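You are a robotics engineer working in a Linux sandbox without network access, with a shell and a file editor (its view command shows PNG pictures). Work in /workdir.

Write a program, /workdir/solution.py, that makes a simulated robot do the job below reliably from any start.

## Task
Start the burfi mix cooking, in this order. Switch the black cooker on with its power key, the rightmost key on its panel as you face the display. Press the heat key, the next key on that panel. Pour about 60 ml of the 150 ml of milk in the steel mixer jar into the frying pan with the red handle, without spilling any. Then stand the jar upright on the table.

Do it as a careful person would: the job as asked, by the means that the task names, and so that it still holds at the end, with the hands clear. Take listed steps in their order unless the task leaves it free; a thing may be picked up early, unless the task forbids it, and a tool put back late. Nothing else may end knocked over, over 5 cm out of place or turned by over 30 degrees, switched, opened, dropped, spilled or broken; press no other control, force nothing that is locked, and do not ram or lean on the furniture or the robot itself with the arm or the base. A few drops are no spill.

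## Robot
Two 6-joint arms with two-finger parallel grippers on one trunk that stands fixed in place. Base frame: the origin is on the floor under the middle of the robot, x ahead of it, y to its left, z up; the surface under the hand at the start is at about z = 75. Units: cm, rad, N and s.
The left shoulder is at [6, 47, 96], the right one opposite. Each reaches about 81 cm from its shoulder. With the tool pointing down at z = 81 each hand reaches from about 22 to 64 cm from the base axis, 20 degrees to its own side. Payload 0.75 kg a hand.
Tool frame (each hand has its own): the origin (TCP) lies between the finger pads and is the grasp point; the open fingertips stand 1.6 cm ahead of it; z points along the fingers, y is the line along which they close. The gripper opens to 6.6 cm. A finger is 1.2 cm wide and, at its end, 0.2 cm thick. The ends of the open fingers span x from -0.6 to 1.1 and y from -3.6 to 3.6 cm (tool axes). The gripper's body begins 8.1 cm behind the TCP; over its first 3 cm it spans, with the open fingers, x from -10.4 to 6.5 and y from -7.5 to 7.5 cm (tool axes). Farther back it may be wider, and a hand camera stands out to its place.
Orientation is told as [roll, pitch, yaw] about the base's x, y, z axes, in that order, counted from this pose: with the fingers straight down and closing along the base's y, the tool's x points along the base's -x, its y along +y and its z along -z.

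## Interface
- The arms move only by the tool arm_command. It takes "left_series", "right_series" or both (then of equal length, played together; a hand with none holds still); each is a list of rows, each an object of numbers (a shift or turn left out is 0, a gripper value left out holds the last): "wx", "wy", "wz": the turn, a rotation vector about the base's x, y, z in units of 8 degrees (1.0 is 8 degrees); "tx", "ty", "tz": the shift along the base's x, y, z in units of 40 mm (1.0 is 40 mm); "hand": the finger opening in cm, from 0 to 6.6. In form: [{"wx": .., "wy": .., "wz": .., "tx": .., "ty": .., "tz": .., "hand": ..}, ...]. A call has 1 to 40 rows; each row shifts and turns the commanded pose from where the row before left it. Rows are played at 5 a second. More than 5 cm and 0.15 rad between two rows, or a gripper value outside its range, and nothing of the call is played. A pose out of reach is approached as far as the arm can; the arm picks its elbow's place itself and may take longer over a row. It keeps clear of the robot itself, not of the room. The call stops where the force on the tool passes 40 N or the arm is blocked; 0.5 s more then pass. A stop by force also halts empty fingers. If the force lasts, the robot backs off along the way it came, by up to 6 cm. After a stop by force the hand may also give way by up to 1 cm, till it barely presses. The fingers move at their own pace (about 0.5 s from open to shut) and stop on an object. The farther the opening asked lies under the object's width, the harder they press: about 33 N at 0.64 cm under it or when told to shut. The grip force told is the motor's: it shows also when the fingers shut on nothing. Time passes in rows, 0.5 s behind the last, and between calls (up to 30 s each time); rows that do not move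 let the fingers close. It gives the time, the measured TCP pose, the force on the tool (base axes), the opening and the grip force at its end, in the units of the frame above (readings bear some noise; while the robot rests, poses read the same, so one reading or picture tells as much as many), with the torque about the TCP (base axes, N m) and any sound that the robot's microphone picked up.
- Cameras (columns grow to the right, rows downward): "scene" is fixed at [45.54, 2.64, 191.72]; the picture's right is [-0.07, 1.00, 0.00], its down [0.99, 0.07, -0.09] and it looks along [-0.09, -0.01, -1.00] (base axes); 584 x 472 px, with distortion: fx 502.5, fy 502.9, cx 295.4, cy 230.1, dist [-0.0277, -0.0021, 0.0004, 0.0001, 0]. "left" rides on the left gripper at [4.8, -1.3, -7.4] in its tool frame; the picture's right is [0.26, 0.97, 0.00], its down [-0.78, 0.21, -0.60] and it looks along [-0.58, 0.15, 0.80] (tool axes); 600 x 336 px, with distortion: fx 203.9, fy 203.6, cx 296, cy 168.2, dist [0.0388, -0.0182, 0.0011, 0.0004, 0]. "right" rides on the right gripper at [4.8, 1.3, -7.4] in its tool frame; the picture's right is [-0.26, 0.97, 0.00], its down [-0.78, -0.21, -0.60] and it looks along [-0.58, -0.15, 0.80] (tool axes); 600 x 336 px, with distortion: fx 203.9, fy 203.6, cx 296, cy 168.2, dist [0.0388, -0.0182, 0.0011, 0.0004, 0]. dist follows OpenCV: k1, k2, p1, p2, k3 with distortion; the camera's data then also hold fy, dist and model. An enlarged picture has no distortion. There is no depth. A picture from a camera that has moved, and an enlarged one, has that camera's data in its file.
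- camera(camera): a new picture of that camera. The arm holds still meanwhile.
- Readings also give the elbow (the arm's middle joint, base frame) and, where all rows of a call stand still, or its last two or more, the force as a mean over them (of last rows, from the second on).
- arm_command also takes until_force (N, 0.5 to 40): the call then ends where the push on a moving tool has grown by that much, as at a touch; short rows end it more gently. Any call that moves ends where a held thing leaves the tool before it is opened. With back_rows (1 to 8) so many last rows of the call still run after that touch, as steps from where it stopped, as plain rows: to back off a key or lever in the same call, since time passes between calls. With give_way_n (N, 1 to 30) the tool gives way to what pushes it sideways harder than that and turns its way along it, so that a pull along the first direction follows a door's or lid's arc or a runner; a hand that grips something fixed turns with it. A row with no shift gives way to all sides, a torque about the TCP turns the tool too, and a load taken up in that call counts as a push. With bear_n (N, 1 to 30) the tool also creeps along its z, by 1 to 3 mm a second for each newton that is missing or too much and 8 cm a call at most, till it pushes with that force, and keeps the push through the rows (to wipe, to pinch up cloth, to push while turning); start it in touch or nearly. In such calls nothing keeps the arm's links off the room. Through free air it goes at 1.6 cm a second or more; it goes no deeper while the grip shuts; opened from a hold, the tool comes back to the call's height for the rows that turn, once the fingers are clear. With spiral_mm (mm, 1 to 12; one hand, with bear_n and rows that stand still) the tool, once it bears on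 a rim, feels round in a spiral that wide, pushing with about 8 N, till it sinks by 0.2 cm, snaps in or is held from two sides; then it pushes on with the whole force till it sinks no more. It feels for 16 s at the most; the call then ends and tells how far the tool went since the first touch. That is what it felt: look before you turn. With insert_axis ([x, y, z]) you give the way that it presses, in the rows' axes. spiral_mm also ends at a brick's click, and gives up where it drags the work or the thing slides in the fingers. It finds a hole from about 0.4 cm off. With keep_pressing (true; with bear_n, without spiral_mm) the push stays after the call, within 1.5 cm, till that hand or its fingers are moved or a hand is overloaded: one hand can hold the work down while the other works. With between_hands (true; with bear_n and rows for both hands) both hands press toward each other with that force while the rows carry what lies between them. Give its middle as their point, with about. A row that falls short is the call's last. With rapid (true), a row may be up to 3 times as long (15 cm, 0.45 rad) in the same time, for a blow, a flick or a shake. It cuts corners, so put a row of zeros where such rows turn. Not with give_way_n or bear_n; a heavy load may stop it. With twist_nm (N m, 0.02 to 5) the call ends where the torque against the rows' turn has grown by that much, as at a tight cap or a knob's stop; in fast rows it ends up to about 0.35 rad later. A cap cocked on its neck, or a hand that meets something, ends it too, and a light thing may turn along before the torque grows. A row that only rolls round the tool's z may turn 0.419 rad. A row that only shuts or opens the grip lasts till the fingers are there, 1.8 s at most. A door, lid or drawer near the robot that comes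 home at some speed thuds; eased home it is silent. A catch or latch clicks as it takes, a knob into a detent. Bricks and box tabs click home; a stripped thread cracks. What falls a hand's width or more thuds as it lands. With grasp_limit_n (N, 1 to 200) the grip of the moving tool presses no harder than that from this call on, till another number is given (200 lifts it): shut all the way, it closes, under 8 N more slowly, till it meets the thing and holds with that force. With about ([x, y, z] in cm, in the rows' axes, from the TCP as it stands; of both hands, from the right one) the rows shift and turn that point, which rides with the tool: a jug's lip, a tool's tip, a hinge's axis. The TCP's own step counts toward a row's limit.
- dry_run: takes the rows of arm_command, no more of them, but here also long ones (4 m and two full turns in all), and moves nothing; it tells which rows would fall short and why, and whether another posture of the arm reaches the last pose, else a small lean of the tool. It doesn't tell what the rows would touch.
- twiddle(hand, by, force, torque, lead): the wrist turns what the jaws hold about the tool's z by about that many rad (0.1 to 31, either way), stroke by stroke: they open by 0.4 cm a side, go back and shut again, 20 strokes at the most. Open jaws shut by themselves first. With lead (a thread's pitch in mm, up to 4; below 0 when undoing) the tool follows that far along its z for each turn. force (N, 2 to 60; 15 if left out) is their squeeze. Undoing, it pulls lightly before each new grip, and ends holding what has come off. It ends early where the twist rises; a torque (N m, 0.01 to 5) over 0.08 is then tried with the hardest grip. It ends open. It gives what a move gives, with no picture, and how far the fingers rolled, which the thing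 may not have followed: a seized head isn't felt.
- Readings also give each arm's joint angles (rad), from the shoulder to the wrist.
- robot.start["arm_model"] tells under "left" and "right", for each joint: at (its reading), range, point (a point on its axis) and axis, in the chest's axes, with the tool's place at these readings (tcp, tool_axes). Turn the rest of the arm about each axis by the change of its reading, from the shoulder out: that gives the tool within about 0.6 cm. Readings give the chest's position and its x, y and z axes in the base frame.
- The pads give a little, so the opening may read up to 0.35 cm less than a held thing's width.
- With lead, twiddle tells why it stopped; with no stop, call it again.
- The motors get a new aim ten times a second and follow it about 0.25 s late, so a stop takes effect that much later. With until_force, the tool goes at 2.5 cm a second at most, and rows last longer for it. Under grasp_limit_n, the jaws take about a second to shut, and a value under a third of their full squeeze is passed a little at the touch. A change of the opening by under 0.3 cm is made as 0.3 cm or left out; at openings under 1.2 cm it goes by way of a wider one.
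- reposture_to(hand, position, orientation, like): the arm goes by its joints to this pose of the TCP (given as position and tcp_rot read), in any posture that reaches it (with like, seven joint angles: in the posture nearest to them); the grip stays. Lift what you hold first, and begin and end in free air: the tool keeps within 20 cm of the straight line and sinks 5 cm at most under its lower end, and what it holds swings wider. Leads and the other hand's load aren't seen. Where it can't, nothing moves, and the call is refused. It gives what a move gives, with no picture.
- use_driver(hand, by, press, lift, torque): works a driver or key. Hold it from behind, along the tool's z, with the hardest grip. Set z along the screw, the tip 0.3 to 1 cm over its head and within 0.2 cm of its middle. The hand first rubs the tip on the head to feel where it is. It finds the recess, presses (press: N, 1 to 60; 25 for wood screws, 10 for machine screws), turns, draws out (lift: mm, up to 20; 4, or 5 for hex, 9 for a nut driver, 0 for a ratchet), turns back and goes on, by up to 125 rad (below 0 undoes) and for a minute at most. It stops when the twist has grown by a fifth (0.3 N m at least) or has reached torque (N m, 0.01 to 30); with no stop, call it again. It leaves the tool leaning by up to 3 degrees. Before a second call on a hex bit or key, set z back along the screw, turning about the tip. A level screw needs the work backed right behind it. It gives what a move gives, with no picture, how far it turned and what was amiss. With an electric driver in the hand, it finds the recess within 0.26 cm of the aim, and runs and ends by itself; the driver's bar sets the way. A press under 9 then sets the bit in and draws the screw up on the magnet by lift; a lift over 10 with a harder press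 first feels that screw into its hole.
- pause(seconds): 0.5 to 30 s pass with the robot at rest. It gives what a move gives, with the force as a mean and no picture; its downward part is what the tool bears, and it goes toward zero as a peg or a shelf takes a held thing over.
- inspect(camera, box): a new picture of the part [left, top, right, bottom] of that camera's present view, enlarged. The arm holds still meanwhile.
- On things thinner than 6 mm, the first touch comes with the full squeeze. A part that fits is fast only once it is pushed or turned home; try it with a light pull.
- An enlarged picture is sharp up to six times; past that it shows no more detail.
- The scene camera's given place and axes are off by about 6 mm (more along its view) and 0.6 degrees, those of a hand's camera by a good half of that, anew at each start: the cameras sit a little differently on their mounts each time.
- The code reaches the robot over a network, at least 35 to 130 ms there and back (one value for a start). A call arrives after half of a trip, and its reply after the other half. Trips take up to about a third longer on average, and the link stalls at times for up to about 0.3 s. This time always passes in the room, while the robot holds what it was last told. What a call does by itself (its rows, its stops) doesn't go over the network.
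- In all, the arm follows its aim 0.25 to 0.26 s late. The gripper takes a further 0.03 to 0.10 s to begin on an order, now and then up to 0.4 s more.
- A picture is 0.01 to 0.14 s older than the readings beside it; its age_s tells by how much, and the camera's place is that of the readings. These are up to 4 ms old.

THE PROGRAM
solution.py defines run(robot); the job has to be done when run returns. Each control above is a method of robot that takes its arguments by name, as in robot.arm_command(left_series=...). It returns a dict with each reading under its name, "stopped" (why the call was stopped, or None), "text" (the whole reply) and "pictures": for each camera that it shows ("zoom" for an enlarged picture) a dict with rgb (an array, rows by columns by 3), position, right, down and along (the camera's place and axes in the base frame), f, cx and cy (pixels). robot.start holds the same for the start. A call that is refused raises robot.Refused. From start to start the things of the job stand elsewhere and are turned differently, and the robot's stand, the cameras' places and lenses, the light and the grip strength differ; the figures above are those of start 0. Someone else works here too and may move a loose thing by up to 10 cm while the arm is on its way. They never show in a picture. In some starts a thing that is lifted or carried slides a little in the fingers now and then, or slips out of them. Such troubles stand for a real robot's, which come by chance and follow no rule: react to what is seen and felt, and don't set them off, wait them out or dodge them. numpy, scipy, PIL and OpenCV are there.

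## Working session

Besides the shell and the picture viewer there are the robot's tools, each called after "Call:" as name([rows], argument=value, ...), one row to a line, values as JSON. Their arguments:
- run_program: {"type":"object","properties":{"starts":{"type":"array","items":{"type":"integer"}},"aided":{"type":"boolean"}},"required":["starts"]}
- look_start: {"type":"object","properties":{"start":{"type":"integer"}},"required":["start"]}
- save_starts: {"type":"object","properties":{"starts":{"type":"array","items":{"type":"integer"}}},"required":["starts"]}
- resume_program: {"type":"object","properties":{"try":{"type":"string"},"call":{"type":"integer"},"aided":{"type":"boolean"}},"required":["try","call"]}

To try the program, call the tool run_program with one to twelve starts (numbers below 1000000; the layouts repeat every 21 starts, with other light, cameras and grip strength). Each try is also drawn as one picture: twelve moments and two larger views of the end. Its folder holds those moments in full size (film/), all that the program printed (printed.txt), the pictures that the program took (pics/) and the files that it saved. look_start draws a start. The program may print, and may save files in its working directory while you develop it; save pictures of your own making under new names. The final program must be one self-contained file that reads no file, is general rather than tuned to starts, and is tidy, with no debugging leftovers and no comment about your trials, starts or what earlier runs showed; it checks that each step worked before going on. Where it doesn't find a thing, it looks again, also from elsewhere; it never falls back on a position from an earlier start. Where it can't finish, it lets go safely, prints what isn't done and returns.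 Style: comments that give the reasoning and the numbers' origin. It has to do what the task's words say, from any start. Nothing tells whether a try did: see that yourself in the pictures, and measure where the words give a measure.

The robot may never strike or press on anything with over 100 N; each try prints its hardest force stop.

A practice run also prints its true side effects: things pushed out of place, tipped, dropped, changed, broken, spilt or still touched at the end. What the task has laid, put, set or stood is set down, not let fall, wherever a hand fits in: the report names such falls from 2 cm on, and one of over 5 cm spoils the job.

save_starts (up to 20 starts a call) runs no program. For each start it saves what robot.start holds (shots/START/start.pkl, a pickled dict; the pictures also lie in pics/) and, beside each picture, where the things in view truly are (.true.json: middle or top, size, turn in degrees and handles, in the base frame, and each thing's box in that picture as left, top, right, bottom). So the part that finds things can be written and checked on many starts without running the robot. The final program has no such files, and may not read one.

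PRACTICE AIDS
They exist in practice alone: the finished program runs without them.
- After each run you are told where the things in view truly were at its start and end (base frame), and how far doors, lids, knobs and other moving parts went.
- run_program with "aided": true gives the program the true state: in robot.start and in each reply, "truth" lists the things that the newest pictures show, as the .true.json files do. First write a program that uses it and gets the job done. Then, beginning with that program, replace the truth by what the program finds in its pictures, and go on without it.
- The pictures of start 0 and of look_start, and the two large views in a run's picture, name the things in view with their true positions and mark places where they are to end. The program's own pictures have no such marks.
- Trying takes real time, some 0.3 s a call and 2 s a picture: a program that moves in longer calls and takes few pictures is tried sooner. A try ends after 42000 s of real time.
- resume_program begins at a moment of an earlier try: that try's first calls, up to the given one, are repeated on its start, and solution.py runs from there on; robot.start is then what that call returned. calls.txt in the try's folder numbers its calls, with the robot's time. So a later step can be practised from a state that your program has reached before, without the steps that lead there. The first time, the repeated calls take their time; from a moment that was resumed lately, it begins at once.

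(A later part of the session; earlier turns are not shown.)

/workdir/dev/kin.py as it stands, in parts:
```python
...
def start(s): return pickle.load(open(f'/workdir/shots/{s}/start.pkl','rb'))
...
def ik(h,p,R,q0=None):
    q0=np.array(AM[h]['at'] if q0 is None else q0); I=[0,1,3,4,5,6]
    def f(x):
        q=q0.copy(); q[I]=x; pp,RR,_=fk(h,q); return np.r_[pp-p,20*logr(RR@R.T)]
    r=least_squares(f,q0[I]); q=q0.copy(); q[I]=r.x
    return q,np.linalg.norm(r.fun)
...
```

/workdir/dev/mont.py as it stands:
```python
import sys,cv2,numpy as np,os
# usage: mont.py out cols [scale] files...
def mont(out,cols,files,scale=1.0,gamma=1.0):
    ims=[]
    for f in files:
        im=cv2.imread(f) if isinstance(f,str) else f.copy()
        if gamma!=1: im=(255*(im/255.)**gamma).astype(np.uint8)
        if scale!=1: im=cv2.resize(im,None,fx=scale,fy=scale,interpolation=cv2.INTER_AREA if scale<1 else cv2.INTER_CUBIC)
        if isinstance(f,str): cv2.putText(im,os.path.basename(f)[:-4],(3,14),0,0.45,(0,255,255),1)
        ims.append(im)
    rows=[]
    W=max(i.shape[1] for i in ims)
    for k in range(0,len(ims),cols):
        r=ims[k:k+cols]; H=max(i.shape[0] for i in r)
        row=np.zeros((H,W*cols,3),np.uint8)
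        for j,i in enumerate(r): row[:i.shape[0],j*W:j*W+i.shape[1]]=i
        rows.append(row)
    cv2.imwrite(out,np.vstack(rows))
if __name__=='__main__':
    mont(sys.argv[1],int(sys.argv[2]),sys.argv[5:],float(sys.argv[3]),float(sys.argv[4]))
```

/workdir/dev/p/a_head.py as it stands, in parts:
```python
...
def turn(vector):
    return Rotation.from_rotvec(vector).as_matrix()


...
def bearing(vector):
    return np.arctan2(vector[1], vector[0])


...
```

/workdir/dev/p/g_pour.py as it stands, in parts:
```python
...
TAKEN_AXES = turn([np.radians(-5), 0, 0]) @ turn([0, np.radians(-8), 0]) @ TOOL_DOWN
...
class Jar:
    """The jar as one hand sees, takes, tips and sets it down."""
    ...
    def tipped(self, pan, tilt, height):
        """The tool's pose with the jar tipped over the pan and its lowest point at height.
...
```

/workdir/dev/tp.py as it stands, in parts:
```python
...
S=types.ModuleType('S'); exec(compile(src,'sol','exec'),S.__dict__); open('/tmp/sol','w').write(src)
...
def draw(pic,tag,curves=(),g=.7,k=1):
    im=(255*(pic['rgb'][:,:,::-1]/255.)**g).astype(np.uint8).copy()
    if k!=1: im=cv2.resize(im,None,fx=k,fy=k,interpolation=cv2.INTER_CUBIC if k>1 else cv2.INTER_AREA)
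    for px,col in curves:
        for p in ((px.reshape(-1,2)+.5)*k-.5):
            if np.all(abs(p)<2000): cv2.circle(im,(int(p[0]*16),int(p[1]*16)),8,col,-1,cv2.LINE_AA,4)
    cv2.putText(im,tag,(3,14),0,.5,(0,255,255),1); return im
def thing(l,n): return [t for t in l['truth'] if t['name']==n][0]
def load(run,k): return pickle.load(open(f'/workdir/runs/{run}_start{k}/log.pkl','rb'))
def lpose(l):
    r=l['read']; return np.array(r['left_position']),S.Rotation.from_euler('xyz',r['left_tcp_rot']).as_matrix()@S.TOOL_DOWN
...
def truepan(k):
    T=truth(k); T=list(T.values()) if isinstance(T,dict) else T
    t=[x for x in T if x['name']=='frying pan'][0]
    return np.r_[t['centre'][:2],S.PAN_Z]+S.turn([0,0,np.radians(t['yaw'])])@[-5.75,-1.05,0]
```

Call:
run_program(starts=[0,5,10,13,8,7,17,4], aided=true)

```text
start 0: the program ran to its end; ended at 75 s after 53 calls; force stops 1, the hardest at 40 N; side effects: none; picture: runs/015_start0/film.png
truly, at the start (base frame, cm): power key middle [31.5, -17.5, 81.1], slid to -0.0 (shut 0.0, open 0.0); heat key middle [31.5, -15.2, 81.1], slid to -0.0 (shut 0.0, open 0.0); mixer jar middle [27.9, 24.8, 80.1], turned 78.0 degrees; frying pan middle [52.8, -3.2, 85.4], turned 41.0 degrees; plus key middle [31.5, 5.2, 81.1], slid to -0.0 (shut 0.0, open 0.0); minus key middle [31.5, 7.5, 81.1], slid to -0.0 (shut 0.0, open 0.0); ghee lump middle [46.2, -27.2, 76.3]; checked towel middle [30.5, -34.2, 75.4], its own corners [[36.2, -44.8, 75.1], [35.9, -22.4, 75.1], [24.0, -24.0, 76.3], [24.4, -45.9, 75.7]], 34% lying open; flowered plate middle [48.7, -29.1, 76.0], turned 90.0 degrees; polythene sheet middle [52.3, -26.7, 76.4], its own corners [[58.5, -30.9, 77.1], [51.3, -19.4, 77.6], [51.4, -20.7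, 77.7], [56.8, -30.8, 79.7]], 44% lying open; induction cooker middle [48.2, -5.0, 78.1], turned 90.0 degrees; steel tumbler middle [30.5, -56.0, 80.0], turned 90.0 degrees; peanut bowl middle [49.0, -50.5, 77.1], turned 90.0 degrees
truly, at the end (base frame, cm): power key middle [31.4, -17.5, 81.1], slid to -0.0 (shut 0.0, open 0.0); heat key middle [31.4, -15.2, 81.1], slid to -0.0 (shut 0.0, open 0.0); mixer jar middle [28.0, 24.4, 80.1], turned 74.0 degrees; frying pan middle [52.7, -3.2, 85.4], turned 41.0 degrees; minus key middle [31.4, 7.5, 81.1], slid to -0.0 (shut 0.0, open 0.0); plus key middle [31.4, 5.2, 81.1], slid to -0.0 (shut 0.0, open 0.0); steel tumbler middle [30.5, -56.0, 80.0], turned 90.0 degrees; mixer jar lid middle [27.8, 42.5, 76.9], turned 90.0 degrees; checked towel middle [30.5, -34.2, 75.4], its own corners [[36.2, -44.8, 75.1], [35.9, -22.4, 75.1], [24.0, -24.0, 76.3], [24.4, -45.9, 75.7]], 34% lying open; wooden paddle middle [38.2, 41.2, 75.5], turned 90.0 degrees; ghee jar lid middle [29.5, -66.5, 84.4], turned -110.0 degrees; speed knob middle [28.4, 52.7, 80.0], turned to 0.0 degrees (shut 0.0, open 120.0); ghee jar middle [29.5, -66.5, 79.9], turned -110.0 degrees; burfi portion middle [46.8, 44.9, 77.1]; ghee lump middle [46.2, -27.2, 76.3]; peanut bowl middle [49.0, -50.5, 77.1], turned 90.0 degrees
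truly, parts that move: power key slides from 0 (shut) to 0 (open) mm: -0 at the start, -0 to -0 on the way, -0 at the end; heat key slides from 0 (shut) to 0 (open) mm: -0 at the start, -0 to -0 on the way, -0 at the end; plus key slides from 0 (shut) to 0 (open) mm: -0 at the start, -0 to -0 on the way, -0 at the end; minus key slides from 0 (shut) to 0 (open) mm: -0 at the start, -0 to -0 on the way, -0 at the end; speed knob turns from 0 (shut) to 120 (open) degrees: 0 at the start, 0 to 0 on the way, 0 at the end; grinding rotor turns from 0 (shut) to 360 (open) degrees: 0.2 at the start, 0.2 to 0.3 on the way, 0.2 at the end
ml0 150.33
26 148.92 22.55 1.6 T 23
39 149.47 34.24 0.98 T 36
!! 36 peak ['stops so far: 1, the hardest at 40 N', 'stopped in row 6 (left hand): the force on the tool passed its limit at 40 N (the readings are from after the stop); the commanded pose is now the measured one']
aim 56.82 ((53.71 -0.73) (57.4 -0.31)) T 58
ml 82.58 1.46

start 5: the program ran to its end; ended at 71 s after 53 calls; force stops 0; side effects: spilled 7 ml or g; spilled 7 ml, and the words allow no drop; something was spilt; picture: runs/015_start5/film.png
truly, at the start (base frame, cm): power key middle [31.5, -12.5, 81.1], slid to -0.0 (shut 0.0, open 0.0); heat key middle [31.5, -10.2, 81.1], slid to -0.0 (shut 0.0, open 0.0); mixer jar middle [24.9, 26.8, 80.1], turned 10.0 degrees; frying pan middle [51.5, 1.5, 85.4], turned -48.0 degrees; minus key middle [31.4, 12.5, 81.1], slid to -0.0 (shut 0.0, open 0.0); plus key middle [31.4, 10.2, 81.1], slid to -0.0 (shut 0.0, open 0.0); induction cooker middle [48.2, 0.0, 78.1], turned 90.0 degrees; checked towel middle [30.5, -29.2, 75.4], its own corners [[36.2, -39.8, 75.1], [36.0, -17.4, 75.1], [24.1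, -19.0, 76.3], [24.4, -40.9, 75.7]], 34% lying open; ghee lump middle [46.2, -22.2, 76.3]; flowered plate middle [48.7, -24.1, 76.0], turned 90.0 degrees; white plate middle [54.9, 30.5, 76.0], turned 90.0 degrees; polythene sheet middle [52.3, -21.7, 76.4], its own corners [[58.5, -25.9, 77.1], [51.3, -14.4, 77.6], [51.4, -15.7, 77.7], [56.8, -25.8, 79.7]], 44% lying open; wooden paddle middle [38.2, 46.3, 75.5], turned 90.0 degrees; mixer jar lid middle [27.8, 47.5, 76.9], turned 90.0 degrees
truly, at the end (base frame, cm): power key middle [31.5, -12.5, 81.1], slid to -0.0 (shut 0.0, open 0.0); heat key middle [31.5, -10.2, 81.1], slid to -0.0 (shut 0.0, open 0.0); mixer jar middle [24.8, 26.6, 80.1], turned 6.0 degrees; frying pan middle [51.5, 1.5, 85.4], turned -48.0 degrees; minus key middle [31.4, 12.5, 81.1], slid to -0.0 (shut 0.0, open 0.0); plus key middle [31.4, 10.2, 81.1], slid to -0.0 (shut 0.0, open 0.0); steel tumbler middle [30.5, -51.0, 80.0], turned 90.0 degrees; ghee jar lid middle [29.5, -61.5, 84.4], turned -110.0 degrees; mixer jar lid middle [27.8, 47.5, 76.9], turned 90.0 degrees; ghee jar middle [29.5, -61.5, 79.9], turned -110.0 degrees; checked towel middle [30.5, -29.2, 75.4], its own corners [[36.2, -39.8, 75.1], [36.0, -17.4, 75.1], [24.1, -19.0, 76.3], [24.4, -40.9, 75.7]], 34% lying open; wooden paddle middle [38.2, 46.3, 75.5], turned 90.0 degrees; cardamom jar lid middle [31.0, -71.5, 83.2], turned -120.0 degrees; speed knob middle [28.4, 57.7, 80.0], turned to 0.0 degrees (shut 0.0, open 120.0); peanut bowl middle [49.0, -45.5, 77.1], turned 90.0 degrees; cardamom jar middle [31.0, -71.5, 79.3], turned -120.0 degrees
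truly, parts that move: power key slides from 0 (shut) to 0 (open) mm: -0 at the start, -0 to -0 on the way, -0 at the end; heat key slides from 0 (shut) to 0 (open) mm: -0 at the start, -0 to -0 on the way, -0 at the end; minus key slides from 0 (shut) to 0 (open) mm: -0 at the start, -0 to -0 on the way, -0 at the end; plus key slides from 0 (shut) to 0 (open) mm: -0 at the start, -0 to -0 on the way, -0 at the end; speed knob turns from 0 (shut) to 120 (open) degrees: 0 at the start, 0 to 0 on the way, 0 at the end; grinding rotor turns from 0 (shut) to 360 (open) degrees: -0 at the start, -0 to -0 on the way, 0 at the end
ml0 148.29
26 147.53 23.01 1.3 T 23
39 147.79 36.14 0.94 T 35
aim 57.25 ((51.83 -3.47) (57.32 -3.08)) T 56
ml 93.24 1.71

start 10: the program ran to its end; ended at 72 s after 53 calls; force stops 0; side effects: none; picture: runs/015_start10/film.png
truly, at the start (base frame, cm): power key middle [31.5, -7.5, 81.1], slid to -0.0 (shut 0.0, open 0.0); heat key middle [31.5, -5.2, 81.1], slid to -0.0 (shut 0.0, open 0.0); mixer jar middle [28.6, 38.3, 80.1], turned 92.0 degrees; frying pan middle [47.6, 10.6, 85.4], turned 174.0 degrees; plus key middle [31.5, 15.2, 81.1], slid to -0.0 (shut 0.0, open 0.0); minus key middle [31.5, 17.5, 81.1], slid to -0.0 (shut 0.0, open 0.0); induction cooker middle [48.2, 5.0, 78.1], turned 90.0 degrees; checked towel middle [30.5, -24.2, 75.4], its own corners [[36.2, -34.8, 75.1], [35.9, -12.4, 75.1], [24.0, -14.0, 76.3], [24.4, -35.9, 75.7]], 34% lying open; ghee lump middle [46.2, -17.2, 76.3]; flowered plate middle [48.7, -19.1, 76.0], turned 90.0 degrees; polythene sheet middle [52.3, -16.7, 76.4], its own corners [[58.5, -20.9, 77.1], [51.3, -9.4, 77.6], [51.4, -10.7, 77.7], [56.8, -20.8, 79.7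]], 44% lying open; wooden paddle middle [38.2, 51.2, 75.5], turned 90.0 degrees; white plate middle [54.9, 35.5, 76.0], turned 90.0 degrees; mixer jar lid middle [27.8, 52.5, 76.9], turned 90.0 degrees
truly, at the end (base frame, cm): power key middle [31.5, -7.5, 81.1], slid to -0.0 (shut 0.0, open 0.0); heat key middle [31.5, -5.2, 81.1], slid to -0.0 (shut 0.0, open 0.0); mixer jar middle [28.8, 38.2, 80.1], turned 84.0 degrees; frying pan middle [47.6, 10.6, 85.4], turned 174.0 degrees; ghee jar lid middle [29.5, -56.5, 84.4], turned -110.0 degrees; steel tumbler middle [30.5, -46.0, 80.0], turned 90.0 degrees; mixer jar lid middle [27.8, 52.5, 76.9], turned 90.0 degrees; minus key middle [31.5, 17.5, 81.1], slid to -0.0 (shut 0.0, open 0.0); wooden paddle middle [38.2, 51.2, 75.5], turned 90.0 degrees; ghee jar middle [29.5, -56.5, 79.9], turned -110.0 degrees; plus key middle [31.5, 15.2, 81.1], slid to -0.0 (shut 0.0, open 0.0); speed knob middle [28.4, 62.7, 80.0], turned to 0.0 degrees (shut 0.0, open 120.0); cardamom jar lid middle [31.0, -66.5, 83.2], turned -120.0 degrees; checked towel middle [30.5, -24.2, 75.4], its own corners [[36.2, -34.8, 75.1], [35.9, -12.4, 75.1], [24.0, -14.0, 76.3], [24.4, -35.9, 75.7]], 34% lying open; burfi portion middle [46.8, 54.9, 77.1]; cardamom jar middle [31.0, -66.5, 79.3], turned -120.0 degrees
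truly, parts that move: power key slides from 0 (shut) to 0 (open) mm: -0 at the start, -0 to -0 on the way, -0 at the end; heat key slides from 0 (shut) to 0 (open) mm: -0 at the start, -0 to -0 on the way, -0 at the end; plus key slides from 0 (shut) to 0 (open) mm: -0 at the start, -0 to -0 on the way, -0 at the end; minus key slides from 0 (shut) to 0 (open) mm: -0 at the start, -0 to -0 on the way, -0 at the end; speed knob turns from 0 (shut) to 120 (open) degrees: 0 at the start, 0 to 0 on the way, 0 at the end; grinding rotor turns from 0 (shut) to 360 (open) degrees: -0.3 at the start, -0.4 to -0.3 on the way, -0.4 at the end
ml0 149.55
26 148.94 21.64 1.36 T 22
39 148.96 37.94 1.13 T 36
aim 56.99 ((49.66 -3.52) (57.33 -3.26)) T 56
ml 97.15 1.6

start 13: the program ran to its end; ended at 75 s after 53 calls; force stops 0; side effects: spilled 11 ml or g; spilled 11 ml, and the words allow no drop; something was spilt; picture: runs/015_start13/film.png
truly, at the start (base frame, cm): power key middle [31.5, -12.5, 81.1], slid to -0.0 (shut 0.0, open 0.0); heat key middle [31.5, -10.2, 81.1], slid to -0.0 (shut 0.0, open 0.0); mixer jar middle [26.9, 25.6, 80.1], turned 86.0 degrees; frying pan middle [54.2, 1.5, 85.4], turned -116.0 degrees; minus key middle [31.5, 12.5, 81.1], slid to -0.0 (shut 0.0, open 0.0); plus key middle [31.5, 10.2, 81.1], slid to -0.0 (shut 0.0, open 0.0); induction cooker middle [48.2, 0.0, 78.1], turned 90.0 degrees; checked towel middle [30.5, -29.2, 75.4], its own corners [[36.2, -39.8, 75.1], [35.9, -17.4, 75.1], [24.0, -19.0, 76.3], [24.4, -40.9, 75.7]], 34% lying open; ghee lump middle [46.2, -22.2, 76.3]; flowered plate middle [48.7, -24.1, 76.0], turned 90.0 degrees; polythene sheet middle [52.3, -21.7, 76.4], its own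 corners [[58.5, -25.9, 77.1], [51.3, -14.4, 77.6], [51.4, -15.7, 77.7], [56.8, -25.8, 79.7]], 44% lying open; white plate middle [54.9, 30.5, 76.0], turned 90.0 degrees; wooden paddle middle [38.2, 46.2, 75.5], turned 90.0 degrees; mixer jar lid middle [27.8, 47.5, 76.9], turned 90.0 degrees
truly, at the end (base frame, cm): power key middle [31.5, -12.5, 81.1], slid to -0.0 (shut 0.0, open 0.0); heat key middle [31.5, -10.2, 81.1], slid to -0.0 (shut 0.0, open 0.0); mixer jar middle [27.1, 25.5, 80.1], turned 82.0 degrees; frying pan middle [54.2, 1.5, 85.4], turned -116.0 degrees; grinding rotor middle [27.1, 25.5, 79.0], turned to 0.0 degrees (shut 0.0, open 360.0); minus key middle [31.5, 12.5, 81.1], slid to -0.0 (shut 0.0, open 0.0); plus key middle [31.5, 10.2, 81.1], slid to -0.0 (shut 0.0, open 0.0); steel tumbler middle [30.5, -51.0, 80.0], turned 90.0 degrees; ghee jar lid middle [29.5, -61.5, 84.4], turned -110.0 degrees; mixer jar lid middle [27.8, 47.5, 76.9], turned 90.0 degrees; ghee jar middle [29.5, -61.5, 79.9], turned -110.0 degrees; checked towel middle [30.5, -29.2, 75.4], its own corners [[36.2, -39.8, 75.1], [35.9, -17.4, 75.1], [24.0, -19.0, 76.3], [24.4, -40.9, 75.7]], 34% lying open; wooden paddle middle [38.2, 46.2, 75.5], turned 90.0 degrees; cardamom jar lid middle [31.0, -71.5, 83.2], turned -120.0 degrees; peanut bowl middle [49.0, -45.5, 77.1], turned 90.0 degrees; speed knob middle [28.4, 57.7, 80.0], turned to 0.0 degrees (shut 0.0, open 120.0)
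truly, parts that move: power key slides from 0 (shut) to 0 (open) mm: -0 at the start, -0 to -0 on the way, -0 at the end; heat key slides from 0 (shut) to 0 (open) mm: -0 at the start, -0 to -0 on the way, -0 at the end; minus key slides from 0 (shut) to 0 (open) mm: -0 at the start, -0 to -0 on the way, -0 at the end; plus key slides from 0 (shut) to 0 (open) mm: -0 at the start, -0 to -0 on the way, -0 at the end; speed knob turns from 0 (shut) to 120 (open) degrees: 0 at the start, 0 to 0 on the way, 0 at the end; grinding rotor turns from 0 (shut) to 360 (open) degrees: -0 at the start, -0 to -0 on the way, 0 at the end
ml0 147.89
26 146.64 23.29 1.55 T 23
39 146.84 38.02 1.04 T 36
aim 57.33 ((49.47 -3.96) (57.57 -3.69)) T 57
ml 95.03 1.84

start 8: the program ran to its end; ended at 77 s after 54 calls; force stops 0; side effects: none; picture: runs/015_start8/film.png
truly, at the start (base frame, cm): power key middle [36.5, -12.5, 81.1], slid to -0.0 (shut 0.0, open 0.0); heat key middle [36.5, -10.2, 81.1], slid to -0.0 (shut 0.0, open 0.0); mixer jar middle [41.1, 26.2, 80.1], turned 35.0 degrees; frying pan middle [54.6, -1.9, 85.4], turned -111.0 degrees; minus key middle [36.4, 12.5, 81.1], slid to -0.0 (shut 0.0, open 0.0); plus key middle [36.4, 10.2, 81.1], slid to -0.0 (shut 0.0, open 0.0); checked towel middle [35.5, -29.2, 75.4], its own corners [[41.2, -39.8, 75.1], [41.0, -17.4, 75.1], [29.1, -19.0, 76.3], [29.4, -40.9, 75.7]], 34% lying open; induction cooker middle [53.2, 0.0, 78.1], turned 90.0 degrees; ghee lump middle [51.2, -22.2, 76.3]; flowered plate middle [53.7, -24.1, 76.0], turned 90.0 degrees; polythene sheet middle [57.3, -21.7, 76.4], its own corners [[63.5, -25.9, 77.1], [56.3, -14.4, 77.6], [56.4, -15.7, 77.7], [61.8, -25.8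, 79.7]], 44% lying open
truly, at the end (base frame, cm): power key middle [36.5, -12.5, 81.1], slid to -0.0 (shut 0.0, open 0.0); heat key middle [36.5, -10.2, 81.1], slid to -0.0 (shut 0.0, open 0.0); mixer jar middle [41.1, 26.1, 80.1], turned 31.0 degrees; frying pan middle [54.6, -1.9, 85.4], turned -111.0 degrees; grinding rotor middle [41.1, 26.1, 79.0], turned to -0.0 degrees (shut 0.0, open 360.0); minus key middle [36.4, 12.5, 81.1], slid to -0.0 (shut 0.0, open 0.0); plus key middle [36.4, 10.2, 81.1], slid to -0.0 (shut 0.0, open 0.0); steel tumbler middle [35.5, -51.0, 80.0], turned 90.0 degrees; ghee jar lid middle [34.5, -61.5, 84.4], turned -110.0 degrees; wooden paddle middle [43.2, 46.3, 75.5], turned 90.0 degrees; mixer jar lid middle [32.8, 47.5, 76.9], turned 90.0 degrees; white plate middle [59.9, 30.5, 76.0], turned 90.0 degrees; ghee jar middle [34.5, -61.5, 79.9], turned -110.0 degrees; checked towel middle [35.5, -29.2, 75.4], its own corners [[41.2, -39.8, 75.1], [41.0, -17.4, 75.1], [29.1, -19.0, 76.3], [29.4, -40.9, 75.7]], 34% lying open; speed knob middle [33.4, 57.7, 80.0], turned to 0.0 degrees (shut 0.0, open 120.0); induction cooker middle [53.2, 0.0, 78.1], turned 90.0 degrees
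truly, parts that move: power key slides from 0 (shut) to 0 (open) mm: -0 at the start, -0 to -0 on the way, -0 at the end; heat key slides from 0 (shut) to 0 (open) mm: -0 at the start, -0 to -0 on the way, -0 at the end; minus key slides from 0 (shut) to 0 (open) mm: -0 at the start, -0 to -0 on the way, -0 at the end; plus key slides from 0 (shut) to 0 (open) mm: -0 at the start, -0 to -0 on the way, -0 at the end; speed knob turns from 0 (shut) to 120 (open) degrees: 0 at the start, 0 to 0 on the way, 0 at the end; grinding rotor turns from 0 (shut) to 360 (open) degrees: 0 at the start, 0 to 0 on the way, -0 at the end
ml0 151.73
26 150.76 21.51 1.43 T 22
39 151.32 38.95 1.17 T 37
aim 56.54 ((49.06 -1.03) (56.05 -2.95)) T 54
ml 104.92 1.72

start 7: the program ran to its end; ended at 29 s after 19 calls; force stops 0; side effects: spilled 71 ml or g; spilled 71 ml, and the words allow no drop; mixer jar was dropped, not set down; something was spilt; picture: runs/015_start7/film.png
truly, at the start (base frame, cm): power key middle [36.4, -12.5, 81.1], slid to -0.0 (shut 0.0, open 0.0); heat key middle [36.4, -10.2, 81.1], slid to -0.0 (shut 0.0, open 0.0); mixer jar middle [33.8, 27.4, 80.1], turned 13.0 degrees; frying pan middle [47.7, -2.1, 85.4], turned -97.0 degrees; plus key middle [36.4, 10.2, 81.1], slid to -0.0 (shut 0.0, open 0.0); minus key middle [36.4, 12.5, 81.1], slid to -0.0 (shut 0.0, open 0.0); checked towel middle [35.5, -29.2, 75.4], its own corners [[41.2, -39.8, 75.1], [40.9, -17.4, 75.1], [29.0, -19.0, 76.3], [29.4, -40.9, 75.7]], 34% lying open; induction cooker middle [53.2, 0.0, 78.1], turned 90.0 degrees; ghee lump middle [51.2, -22.2, 76.3]; flowered plate middle [53.7, -24.1, 76.0], turned 90.0 degrees; polythene sheet middle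 [57.3, -21.7, 76.4], its own corners [[63.5, -25.9, 77.1], [56.3, -14.4, 77.6], [56.4, -15.7, 77.7], [61.8, -25.8, 79.7]], 44% lying open
truly, at the end (base frame, cm): power key middle [36.5, -12.5, 81.1], slid to -0.0 (shut 0.0, open 0.0); heat key middle [36.5, -10.2, 81.1], slid to -0.0 (shut 0.0, open 0.0); mixer jar middle [30.4, 32.0, 80.1], turned -6.0 degrees; frying pan middle [47.7, -2.1, 85.4], turned -97.0 degrees; minus key middle [36.5, 12.5, 81.1], slid to -0.0 (shut 0.0, open 0.0); mixer jar lid middle [32.8, 47.5, 76.9], turned 90.0 degrees; steel tumbler middle [35.5, -51.0, 80.0], turned 90.0 degrees; wooden paddle middle [43.2, 46.3, 75.5], turned 90.0 degrees; plus key middle [36.5, 10.2, 81.1], slid to -0.0 (shut 0.0, open 0.0); ghee jar lid middle [34.5, -61.5, 84.4], turned -110.0 degrees; speed knob middle [33.4, 57.7, 80.0], turned to 0.0 degrees (shut 0.0, open 120.0); ghee jar middle [34.5, -61.5, 79.9], turned -110.0 degrees; checked towel middle [35.5, -29.2, 75.4], its own corners [[41.2, -39.8, 75.1], [40.9, -17.4, 75.1], [29.0, -19.0, 76.3], [29.4, -40.9, 75.7]], 34% lying open; burfi portion middle [51.8, 49.9, 77.1]; white plate middle [59.9, 30.5, 76.0], turned 90.0 degrees; cardamom jar lid middle [36.0, -71.5, 83.2], turned -120.0 degrees
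truly, parts that move: power key slides from 0 (shut) to 0 (open) mm: -0 at the start, -0 to -0 on the way, -0 at the end; heat key slides from 0 (shut) to 0 (open) mm: -0 at the start, -0 to -0 on the way, -0 at the end; plus key slides from 0 (shut) to 0 (open) mm: -0 at the start, -0 to -0 on the way, -0 at the end; minus key slides from 0 (shut) to 0 (open) mm: -0 at the start, -0 to -0 on the way, -0 at the end; speed knob turns from 0 (shut) to 120 (open) degrees: 0 at the start, 0 to 0 on the way, 0 at the end
!! 19 jar ['stopped in row 16 (left hand): the held thing left the tool; the commanded pose is now the measured one']
TROUBLE jar Slipped()

start 17: the program ran to its end; ended at 72 s after 53 calls; force stops 0; side effects: none; picture: runs/015_start17/film.png
truly, at the start (base frame, cm): power key middle [31.5, -17.5, 81.1], slid to -0.0 (shut 0.0, open 0.0); heat key middle [31.5, -15.2, 81.1], slid to -0.0 (shut 0.0, open 0.0); mixer jar middle [33.7, 18.6, 80.1], turned -28.0 degrees; frying pan middle [42.2, -5.4, 85.4], turned -68.0 degrees; induction cooker middle [48.2, -5.0, 78.1], turned 90.0 degrees; checked towel middle [30.5, -34.2, 75.4], its own corners [[36.2, -44.8, 75.1], [36.0, -22.4, 75.1], [24.1, -24.0, 76.3], [24.4, -45.9, 75.7]], 34% lying open; ghee lump middle [46.2, -27.2, 76.3]; flowered plate middle [48.7, -29.1, 76.0], turned 90.0 degrees; polythene sheet middle [52.3, -26.7, 76.4], its own corners [[58.5, -30.9, 77.1], [51.3, -19.4, 77.6], [51.4, -20.7, 77.7], [56.8, -30.8, 79.7]], 44% lying open
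truly, at the end (base frame, cm): power key middle [31.5, -17.5, 81.1], slid to -0.0 (shut 0.0, open 0.0); heat key middle [31.5, -15.2, 81.1], slid to -0.0 (shut 0.0, open 0.0); mixer jar middle [33.6, 18.8, 80.1], turned -37.0 degrees; frying pan middle [42.2, -5.4, 85.4], turned -68.0 degrees; grinding rotor middle [33.6, 18.8, 79.0], turned to -0.3 degrees (shut 0.0, open 360.0); minus key middle [31.4, 7.5, 81.1], slid to -0.0 (shut 0.0, open 0.0); plus key middle [31.4, 5.2, 81.1], slid to -0.0 (shut 0.0, open 0.0); steel tumbler middle [30.5, -56.0, 80.0], turned 90.0 degrees; checked towel middle [30.5, -34.2, 75.4], its own corners [[36.2, -44.8, 75.1], [36.0, -22.4, 75.1], [24.1, -24.0, 76.3], [24.4, -45.9, 75.7]], 34% lying open; ghee jar lid middle [29.5, -66.5, 84.4], turned -110.0 degrees; mixer jar lid middle [27.8, 42.5, 76.9], turned 90.0 degrees; wooden paddle middle [38.2, 41.3, 75.5], turned 90.0 degrees; ghee jar middle [29.5, -66.5, 79.9], turned -110.0 degrees; white plate middle [54.9, 25.5, 76.0], turned 90.0 degrees; induction cooker middle [48.2, -5.0, 78.1], turned 90.0 degrees; peanut bowl middle [49.0, -50.5, 77.1], turned 90.0 degrees
truly, parts that move: power key slides from 0 (shut) to 0 (open) mm: -0 at the start, -0 to -0 on the way, -0 at the end; heat key slides from 0 (shut) to 0 (open) mm: -0 at the start, -0 to -0 on the way, -0 at the end; speed knob turns from 0 (shut) to 120 (open) degrees: 0 at the start, 0 to 0 on the way, 0 at the end; minus key slides from 0 (shut) to 0 (open) mm: -0 at the start, -0 to -0 on the way, -0 at the end; plus key slides from 0 (shut) to 0 (open) mm: -0 at the start, -0 to -0 on the way, -0 at the end; grinding rotor turns from 0 (shut) to 360 (open) degrees: -0.3 at the start, -0.3 to -0.3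 on the way, -0.3 at the end
ml0 151.19
26 150.31 23.6 1.4 T 24
39 151.03 36.1 0.91 T 36
aim 56.65 ((51.02 -2.83) (56.86 -2.59)) T 57
ml 86.83 1.73

start 4: the program ran to its end; ended at 73 s after 53 calls; force stops 0; side effects: spilled 54 ml or g; spilled 54 ml, and the words allow no drop; something was spilt; picture: runs/015_start4/film.png
truly, at the start (base frame, cm): power key middle [31.5, -12.5, 81.1], slid to -0.0 (shut 0.0, open 0.0); heat key middle [31.5, -10.2, 81.1], slid to -0.0 (shut 0.0, open 0.0); mixer jar middle [29.4, 26.2, 80.1], turned -26.0 degrees; frying pan middle [46.5, -0.7, 85.4], turned -64.0 degrees; minus key middle [31.4, 12.5, 81.1], slid to -0.0 (shut 0.0, open 0.0); plus key middle [31.4, 10.2, 81.1], slid to -0.0 (shut 0.0, open 0.0); checked towel middle [30.5, -29.2, 75.4], its own corners [[36.2, -39.8, 75.1], [36.0, -17.4, 75.1], [24.1, -19.0, 76.3], [24.4, -40.9, 75.7]], 34% lying open; induction cooker middle [48.2, 0.0, 78.1], turned 90.0 degrees; ghee lump middle [46.2, -22.2, 76.3]; flowered plate middle [48.7, -24.1, 76.0], turned 90.0 degrees; polythene sheet middle [52.3, -21.7, 76.4], its own corners [[58.5, -25.9, 77.1], [51.3, -14.4, 77.6], [51.4, -15.7, 77.7], [56.8, -25.8, 79.7]], 44% lying open
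truly, at the end (base frame, cm): power key middle [31.5, -12.5, 81.1], slid to -0.0 (shut 0.0, open 0.0); heat key middle [31.5, -10.2, 81.1], slid to -0.0 (shut 0.0, open 0.0); mixer jar middle [29.6, 26.1, 80.1], turned -32.0 degrees; frying pan middle [46.5, -0.7, 85.4], turned -64.0 degrees; minus key middle [31.4, 12.5, 81.1], slid to -0.0 (shut 0.0, open 0.0); plus key middle [31.4, 10.2, 81.1], slid to -0.0 (shut 0.0, open 0.0); steel tumbler middle [30.5, -51.0, 80.0], turned 90.0 degrees; ghee jar lid middle [29.5, -61.5, 84.4], turned -110.0 degrees; mixer jar lid middle [27.8, 47.5, 76.9], turned 90.0 degrees; wooden paddle middle [38.2, 46.3, 75.5], turned 90.0 degrees; checked towel middle [30.5, -29.2, 75.4], its own corners [[36.2, -39.8, 75.1], [36.0, -17.4, 75.1], [24.1, -19.0, 76.3], [24.4, -40.9, 75.7]], 34% lying open; ghee jar middle [29.5, -61.5, 79.9], turned -110.0 degrees; speed knob middle [28.4, 57.7, 80.0], turned to 0.0 degrees (shut 0.0, open 120.0); cardamom jar lid middle [31.0, -71.5, 83.2], turned -120.0 degrees; peanut bowl middle [49.0, -45.5, 77.1], turned 90.0 degrees; white plate middle [54.9, 30.5, 76.0], turned 90.0 degrees
truly, parts that move: power key slides from 0 (shut) to 0 (open) mm: -0 at the start, -0 to -0 on the way, -0 at the end; heat key slides from 0 (shut) to 0 (open) mm: -0 at the start, -0 to -0 on the way, -0 at the end; minus key slides from 0 (shut) to 0 (open) mm: -0 at the start, -0 to -0 on the way, -0 at the end; plus key slides from 0 (shut) to 0 (open) mm: -0 at the start, -0 to -0 on the way, -0 at the end; speed knob turns from 0 (shut) to 120 (open) degrees: 0 at the start, 0 to 0 on the way, 0 at the end; grinding rotor turns from 0 (shut) to 360 (open) degrees: -0.9 at the start, -0.9 to -0.9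 on the way, -0.9 at the end
ml0 149.82
26 149.03 22.7 1.4 T 23
39 148.83 38.66 1.25 T 37
aim 56.93 ((49.64 -1.12) (57.46 -0.25)) T 56
ml 96.13 1.95
```

```bash
cd /workdir/dev
cat > t21.py <<'E'
from tp import *
run=sys.argv[1]; ims=[]
for k in map(int,sys.argv[2:]):
    L=load(run,k); pan=truepan(k%21)*[1,1,0]; o=[]; done=set()
    for l in L:
        if l['tag'] in('26','39','peak','after') and l['tag'] not in done:
            done.add(l['tag']); j=thing(l,'mixer jar'); p,R=lpose(l)
            a=R@S.TAKEN_AXES[:,2]; way=S.bearing(a); F=S.turn(way*S.UP)@S.turn([0,np.radians(j['tilt']),0]); c=np.array(j['centre'])
            lip=c+F@[5,0,5.1]-pan; foot=c+F@[4.4,0,-5.1]-pan
            o.append(f"{l['tag']}: "+(f"lip {lip.round(1)} " if l['tag']=='peak' else '')+f"foot r{np.hypot(*foot[:2]):.1f} z{foot[2]:.1f}")
    print(k,*o); ims.append(draw(L[-1]['pic'],str(k),g=.8,k=.85))
mont('/workdir/view/a.png',3,ims)
E
python t21.py 015 0 5 10 13 8 17
```

```text
0 26: foot r9.3 z90.1 39: foot r5.8 z87.0 peak: lip [ 0.2  4.9 91.1] foot r4.7 z86.2 after: foot r5.7 z81.9
5 26: foot r5.5 z89.5 39: foot r5.8 z84.1 peak: lip [ 1.9  2.  89. ] foot r6.5 z83.8 after: foot r3.5 z88.6
10 26: foot r6.1 z89.7 39: foot r6.9 z83.9 peak: lip [-0.5  1.2 89.3] foot r7.7 z84.1 after: foot r5.5 z88.9
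13 26: foot r5.7 z89.6 39: foot r6.7 z86.9 peak: lip [-0.1  1.1 89.3] foot r7.8 z84.2 after: foot r5.4 z86.9
8 26: foot r5.5 z89.2 39: foot r4.8 z86.4 peak: lip [ 0.2  2.  89.9] foot r6.6 z84.3 after: foot r5.4 z86.2
17 26: foot r5.2 z90.3 39: foot r5.5 z85.9 peak: lip [ 2.6  2.7 92.3] foot r5.5 z87.2 after: foot r4.9 z90.1
```

View /workdir/view/a.png

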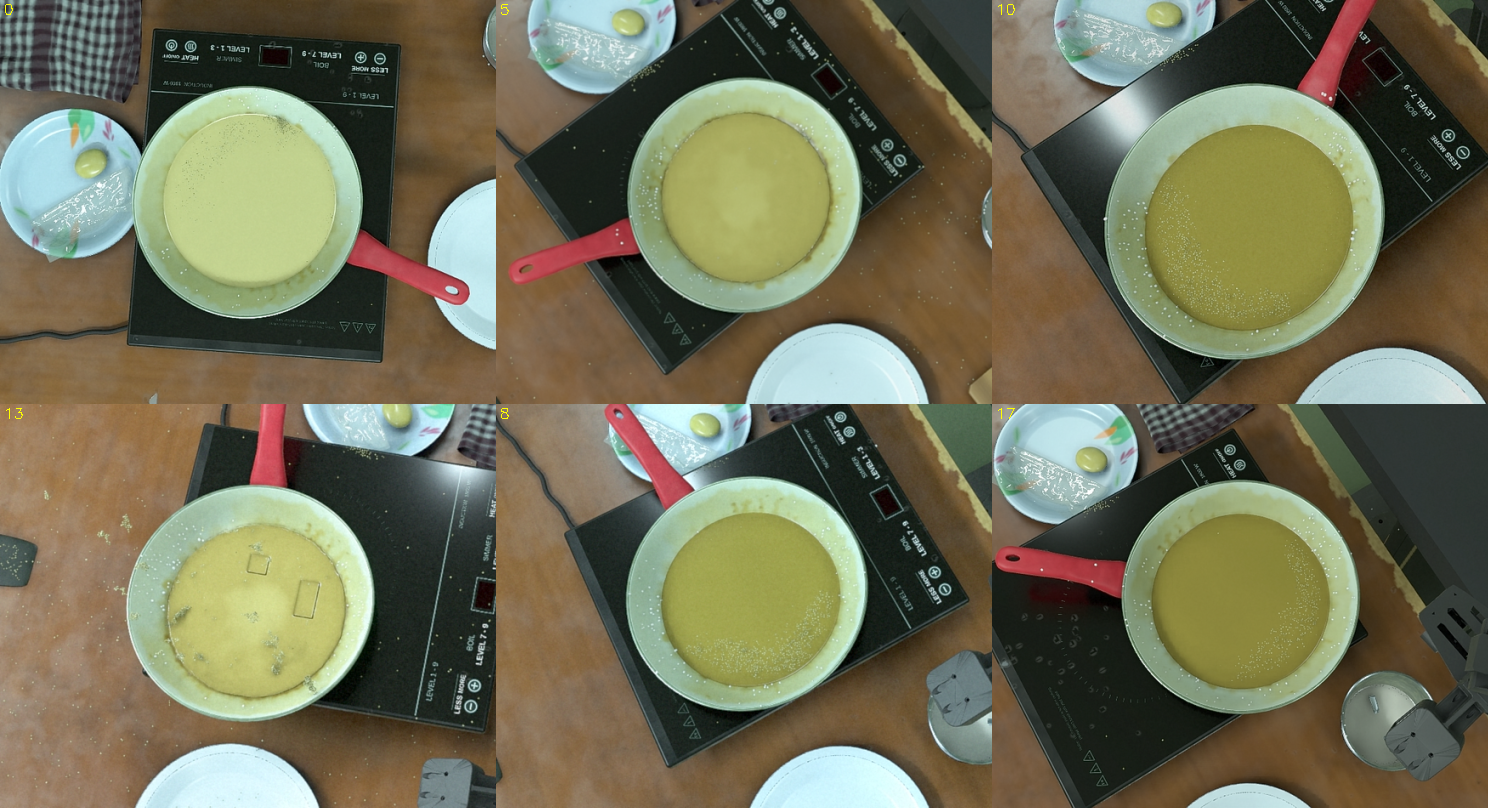

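```bash
cd /workdir/dev; cat > t22.py <<'E'
from tp import *
for k in (0,5,13,8,10,17):
    L=load('015',k); done=set(); print('start',k)
    for l in L:
        if l['tag'] in('8','26','39','peak','after','up') and l['tag'] not in done:
            done.add(l['tag']); j=thing(l,'mixer jar'); p,R=lpose(l); r=l['read']
            cen=p+R@(S.TAKEN_MOUTH-5.1*S.TAKEN_AXES[:,2])
            if k in(0,13) or l['tag'] in('39','peak'): print('  ',l['tag'],p,'hidden',np.array(j['centre'])-cen,np.array(r['left_joint angles']),np.array(r['left_force']).round(),round(np.linalg.norm(p+R@S.WRIST-S.SHOULDER),1))
class A: pass
J=S.Jar(None,None); J.mouth,J.axes=S.TAKEN_MOUTH,S.TAKEN_AXES
for k in (0,13,5,17):
    q=np.array([.8,.6,0,.9,.3,1.1,2.8]); print(k)
    for t in (8,17,26,33,39,45,51,57):
        p,R=J.tipped(truepan(k),np.radians(t),91); q,e=ik('left',p,R,q); print('  ',t,q[[0,1,3,4,5,6]],round(e,2),p+R@S.WRIST)
E
python t22.py
```

```text
start 0
   8 [ 33.05   0.13 103.21] hidden [ 0.26 -1.13 -0.78] [1.03 0.52 0.   0.93 0.04 1.48 2.92] [-12.  23. -14.] 56.7
   26 [ 36.65  -3.49 101.94] hidden [-0.11 -1.21 -1.02] [0.93 0.59 0.   0.91 0.31 1.27 2.81] [-0. -1.  2.] 56.8
   39 [40.08 -5.24 99.66] hidden [-0.36 -1.31 -1.25] [0.83 0.68 0.   0.92 0.59 1.13 2.65] [-10.  12.  -4.] 56.7
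   peak [45.12 -5.23 99.04] hidden [-1.08 -1.47 -1.82] [0.68 0.8  0.   0.93 1.11 1.09 2.33] [ 0. -0.  3.] 56.6
   after [41.24 -4.4  95.16] hidden [-0.17 -1.31 -1.33] [0.77 0.78 0.   0.91 0.74 1.18 2.61] [ 3. -2.  3.] 56.7
   up [ 33.1    0.54 101.86] hidden [ 0.32 -1.48 -0.89] [0.97 0.55 0.   0.93 0.19 1.51 2.87] [  8. -11.  -7.] 56.6
start 5
   39 [43.42 -0.44 96.4 ] hidden [-0.53 -0.36 -0.93] [0.74 0.58 0.   1.2  0.66 0.95 2.53] [ 20. -18.  -4.] 53.2
   peak [45.19  2.99 96.25] hidden [-1.16 -0.63 -1.18] [0.58 0.57 0.   1.42 1.23 0.96 2.1 ] [ 19. -12.  -8.] 49.7
start 13
   8 [ 42.38   4.2  102.05] hidden [ 0.02  0.39 -0.39] [0.86 0.56 0.   0.91 0.01 1.41 2.94] [-16.  20. -13.] 56.8
   26 [ 46.7    1.37 100.67] hidden [-0.08  0.19 -0.5 ] [0.76 0.63 0.   0.91 0.28 1.17 2.81] [-6.  4. -1.] 56.8
   39 [50.39  0.44 98.44] hidden [-0.21 -0.09 -0.49] [0.67 0.7  0.   0.92 0.57 1.01 2.6 ] [-14.   9.  -4.] 56.6
   peak [51.62  3.64 95.05] hidden [-0.47 -0.49 -0.14] [0.53 0.68 0.   1.25 1.2  0.89 2.01] [ 22. -12.  -9.] 52.3
   after [46.87  1.31 97.84] hidden [-0.1   0.19 -0.46] [0.76 0.67 0.   0.91 0.26 1.16 2.81] [ 8. -8. -7.] 56.8
   up [42.52  3.98 99.5 ] hidden [-0.01  0.43 -0.41] [ 0.87  0.61  0.    0.91 -0.02  1.4   2.94] [ 13. -14.  -5.] 56.8
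start 8
   39 [49.96 -0.08 98.4 ] hidden [-0.58 -0.23 -0.87] [0.67 0.71 0.   0.93 0.62 1.   2.59] [-18.  14.  -5.] 56.5
   peak [52.51  1.35 96.03] hidden [-1.07 -0.81 -0.8 ] [0.56 0.74 0.   1.1  1.11 0.91 2.18] [ 22. -14.  -4.] 54.5
start 10
   39 [48.65  4.67 95.75] hidden [-0.24 -0.69 -0.52] [0.61 0.58 0.   1.24 0.69 0.92 2.48] [ 25. -16.  -4.] 52.6
   peak [49.35  8.09 95.54] hidden [-0.82 -1.02 -0.47] [0.47 0.55 0.   1.48 1.26 0.93 1.96] [ 22. -13.  -9.] 48.5
start 17
   39 [32.23 -5.54 95.96] hidden [-0.    0.49  0.77] [1.   0.51 0.   1.29 0.42 0.87 2.63] [ 14. -25.  -4.] 51.7
   peak [34.65 -2.5  96.45] hidden [1.08 0.47 1.7 ] [0.82 0.47 0.   1.5  1.05 0.85 2.1 ] [ 16. -18.  -7.] 48.1
0
   8 [1.07 0.57 0.94 0.05 1.38 2.92] 0.0 [ 30.8    2.14 119.77]
   17 [1.01 0.58 0.94 0.19 1.29 2.86] 0.0 [ 33.07   3.44 119.72]
   26 [0.96 0.59 0.94 0.34 1.19 2.78] 0.0 [ 35.61   4.71 118.95]
   33 [0.92 0.61 0.94 0.48 1.13 2.7 ] 0.0 [ 37.73   5.69 117.88]
   39 [0.88 0.64 0.94 0.6  1.08 2.62] 0.0 [ 39.61   6.54 116.65]
   45 [0.84 0.66 0.93 0.74 1.04 2.53] 0.0 [ 41.49   7.42 115.13]
   51 [0.8  0.7  0.93 0.88 1.02 2.43] 0.0 [ 43.35   8.32 113.35]
   57 [0.77 0.74 0.93 1.03 1.   2.32] 0.0 [ 45.12   9.23 111.32]
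13
   8 [0.85 0.57 0.94 0.05 1.38 2.93] 0.0 [ 39.72   8.4  119.77]
   17 [0.8  0.58 0.94 0.19 1.28 2.87] 0.0 [ 41.82  10.3  119.72]
   26 [0.74 0.59 0.94 0.34 1.19 2.78] 0.0 [ 44.2   12.27 118.95]
   33 [0.69 0.61 0.94 0.48 1.13 2.7 ] 0.0 [ 46.21  13.88 117.88]
   39 [0.65 0.64 0.94 0.6  1.08 2.62] 0.0 [ 47.97  15.31 116.65]
   45 [0.6  0.66 0.93 0.74 1.05 2.52] 0.0 [ 49.74  16.78 115.13]
   51 [0.56 0.63 1.06 0.91 0.99 2.37] 0.0 [ 50.2   19.08 113.35]
   57 [0.52 0.61 1.17 1.09 0.97 2.2 ] 0.0 [ 50.46  21.3  111.32]
5
   8 [0.99 0.57 0.94 0.04 1.38 2.95] 0.0 [ 34.06   4.11 119.77]
   17 [0.93 0.58 0.94 0.18 1.28 2.88] 0.0 [ 36.58   5.84 119.72]
   26 [0.87 0.59 0.94 0.34 1.19 2.79] 0.0 [ 39.42   7.65 118.95]
   33 [0.81 0.56 1.03 0.49 1.09 2.68] 0.0 [ 40.95  10.04 117.88]
   39 [0.77 0.5  1.17 0.64 1.01 2.55] 0.0 [ 41.6   12.72 116.65]
   45 [0.72 0.46 1.29 0.81 0.95 2.39] 0.0 [ 42.22  15.25 115.13]
   51 [0.67 0.43 1.39 0.99 0.92 2.23] 0.0 [ 42.8   17.62 113.35]
   57 [0.63 0.42 1.47 1.18 0.93 2.05] 0.0 [ 43.33  19.79 111.32]
17
   8 [1.16 0.57 0.94 0.04 1.38 2.95] 0.0 [ 26.57   0.05 119.77]
   17 [1.1  0.58 0.94 0.18 1.28 2.88] 0.0 [ 29.37   1.35 119.72]
   26 [1.03 0.59 0.94 0.34 1.19 2.79] 0.0 [ 32.5    2.7  118.95]
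   33 [0.98 0.52 1.08 0.49 1.07 2.67] 0.0 [ 34.04   5.41 117.88]
   39 [0.93 0.47 1.21 0.65 0.99 2.54] 0.0 [ 35.12   7.94 116.65]
   45 [0.88 0.43 1.33 0.82 0.94 2.38] 0.0 [ 36.15  10.34 115.13]
   51 [0.84 0.41 1.42 1.   0.92 2.21] 0.0 [ 37.11  12.58 113.35]
   57 [0.79 0.4  1.51 1.19 0.93 2.04] 0.0 [ 37.98  14.64 111.32]
```

```bash
cd /workdir/dev; cat > a_.py <<'E'
from tp import *
ims=[]
for k in (5,13,10,8):
    L=load('015',k)
    for t in ('39','peak','after'):
        l=[l for l in L if l['tag']==t][0]; ims.append(draw(l['pic'],f'{k} {t}',g=.8,k=.85))
mont('/workdir/view/a.png',3,ims)
print(np.array(start(0)['arm_model']['left']['range']))
E
python a_.py
```

```text
[[-3.05  3.05]
 [-1.82  1.22]
 [ 0.    0.  ]
 [ 0.03  3.11]
 [-3.05  3.05]
 [-1.83  2.2 ]
 [-3.05  3.05]]
```

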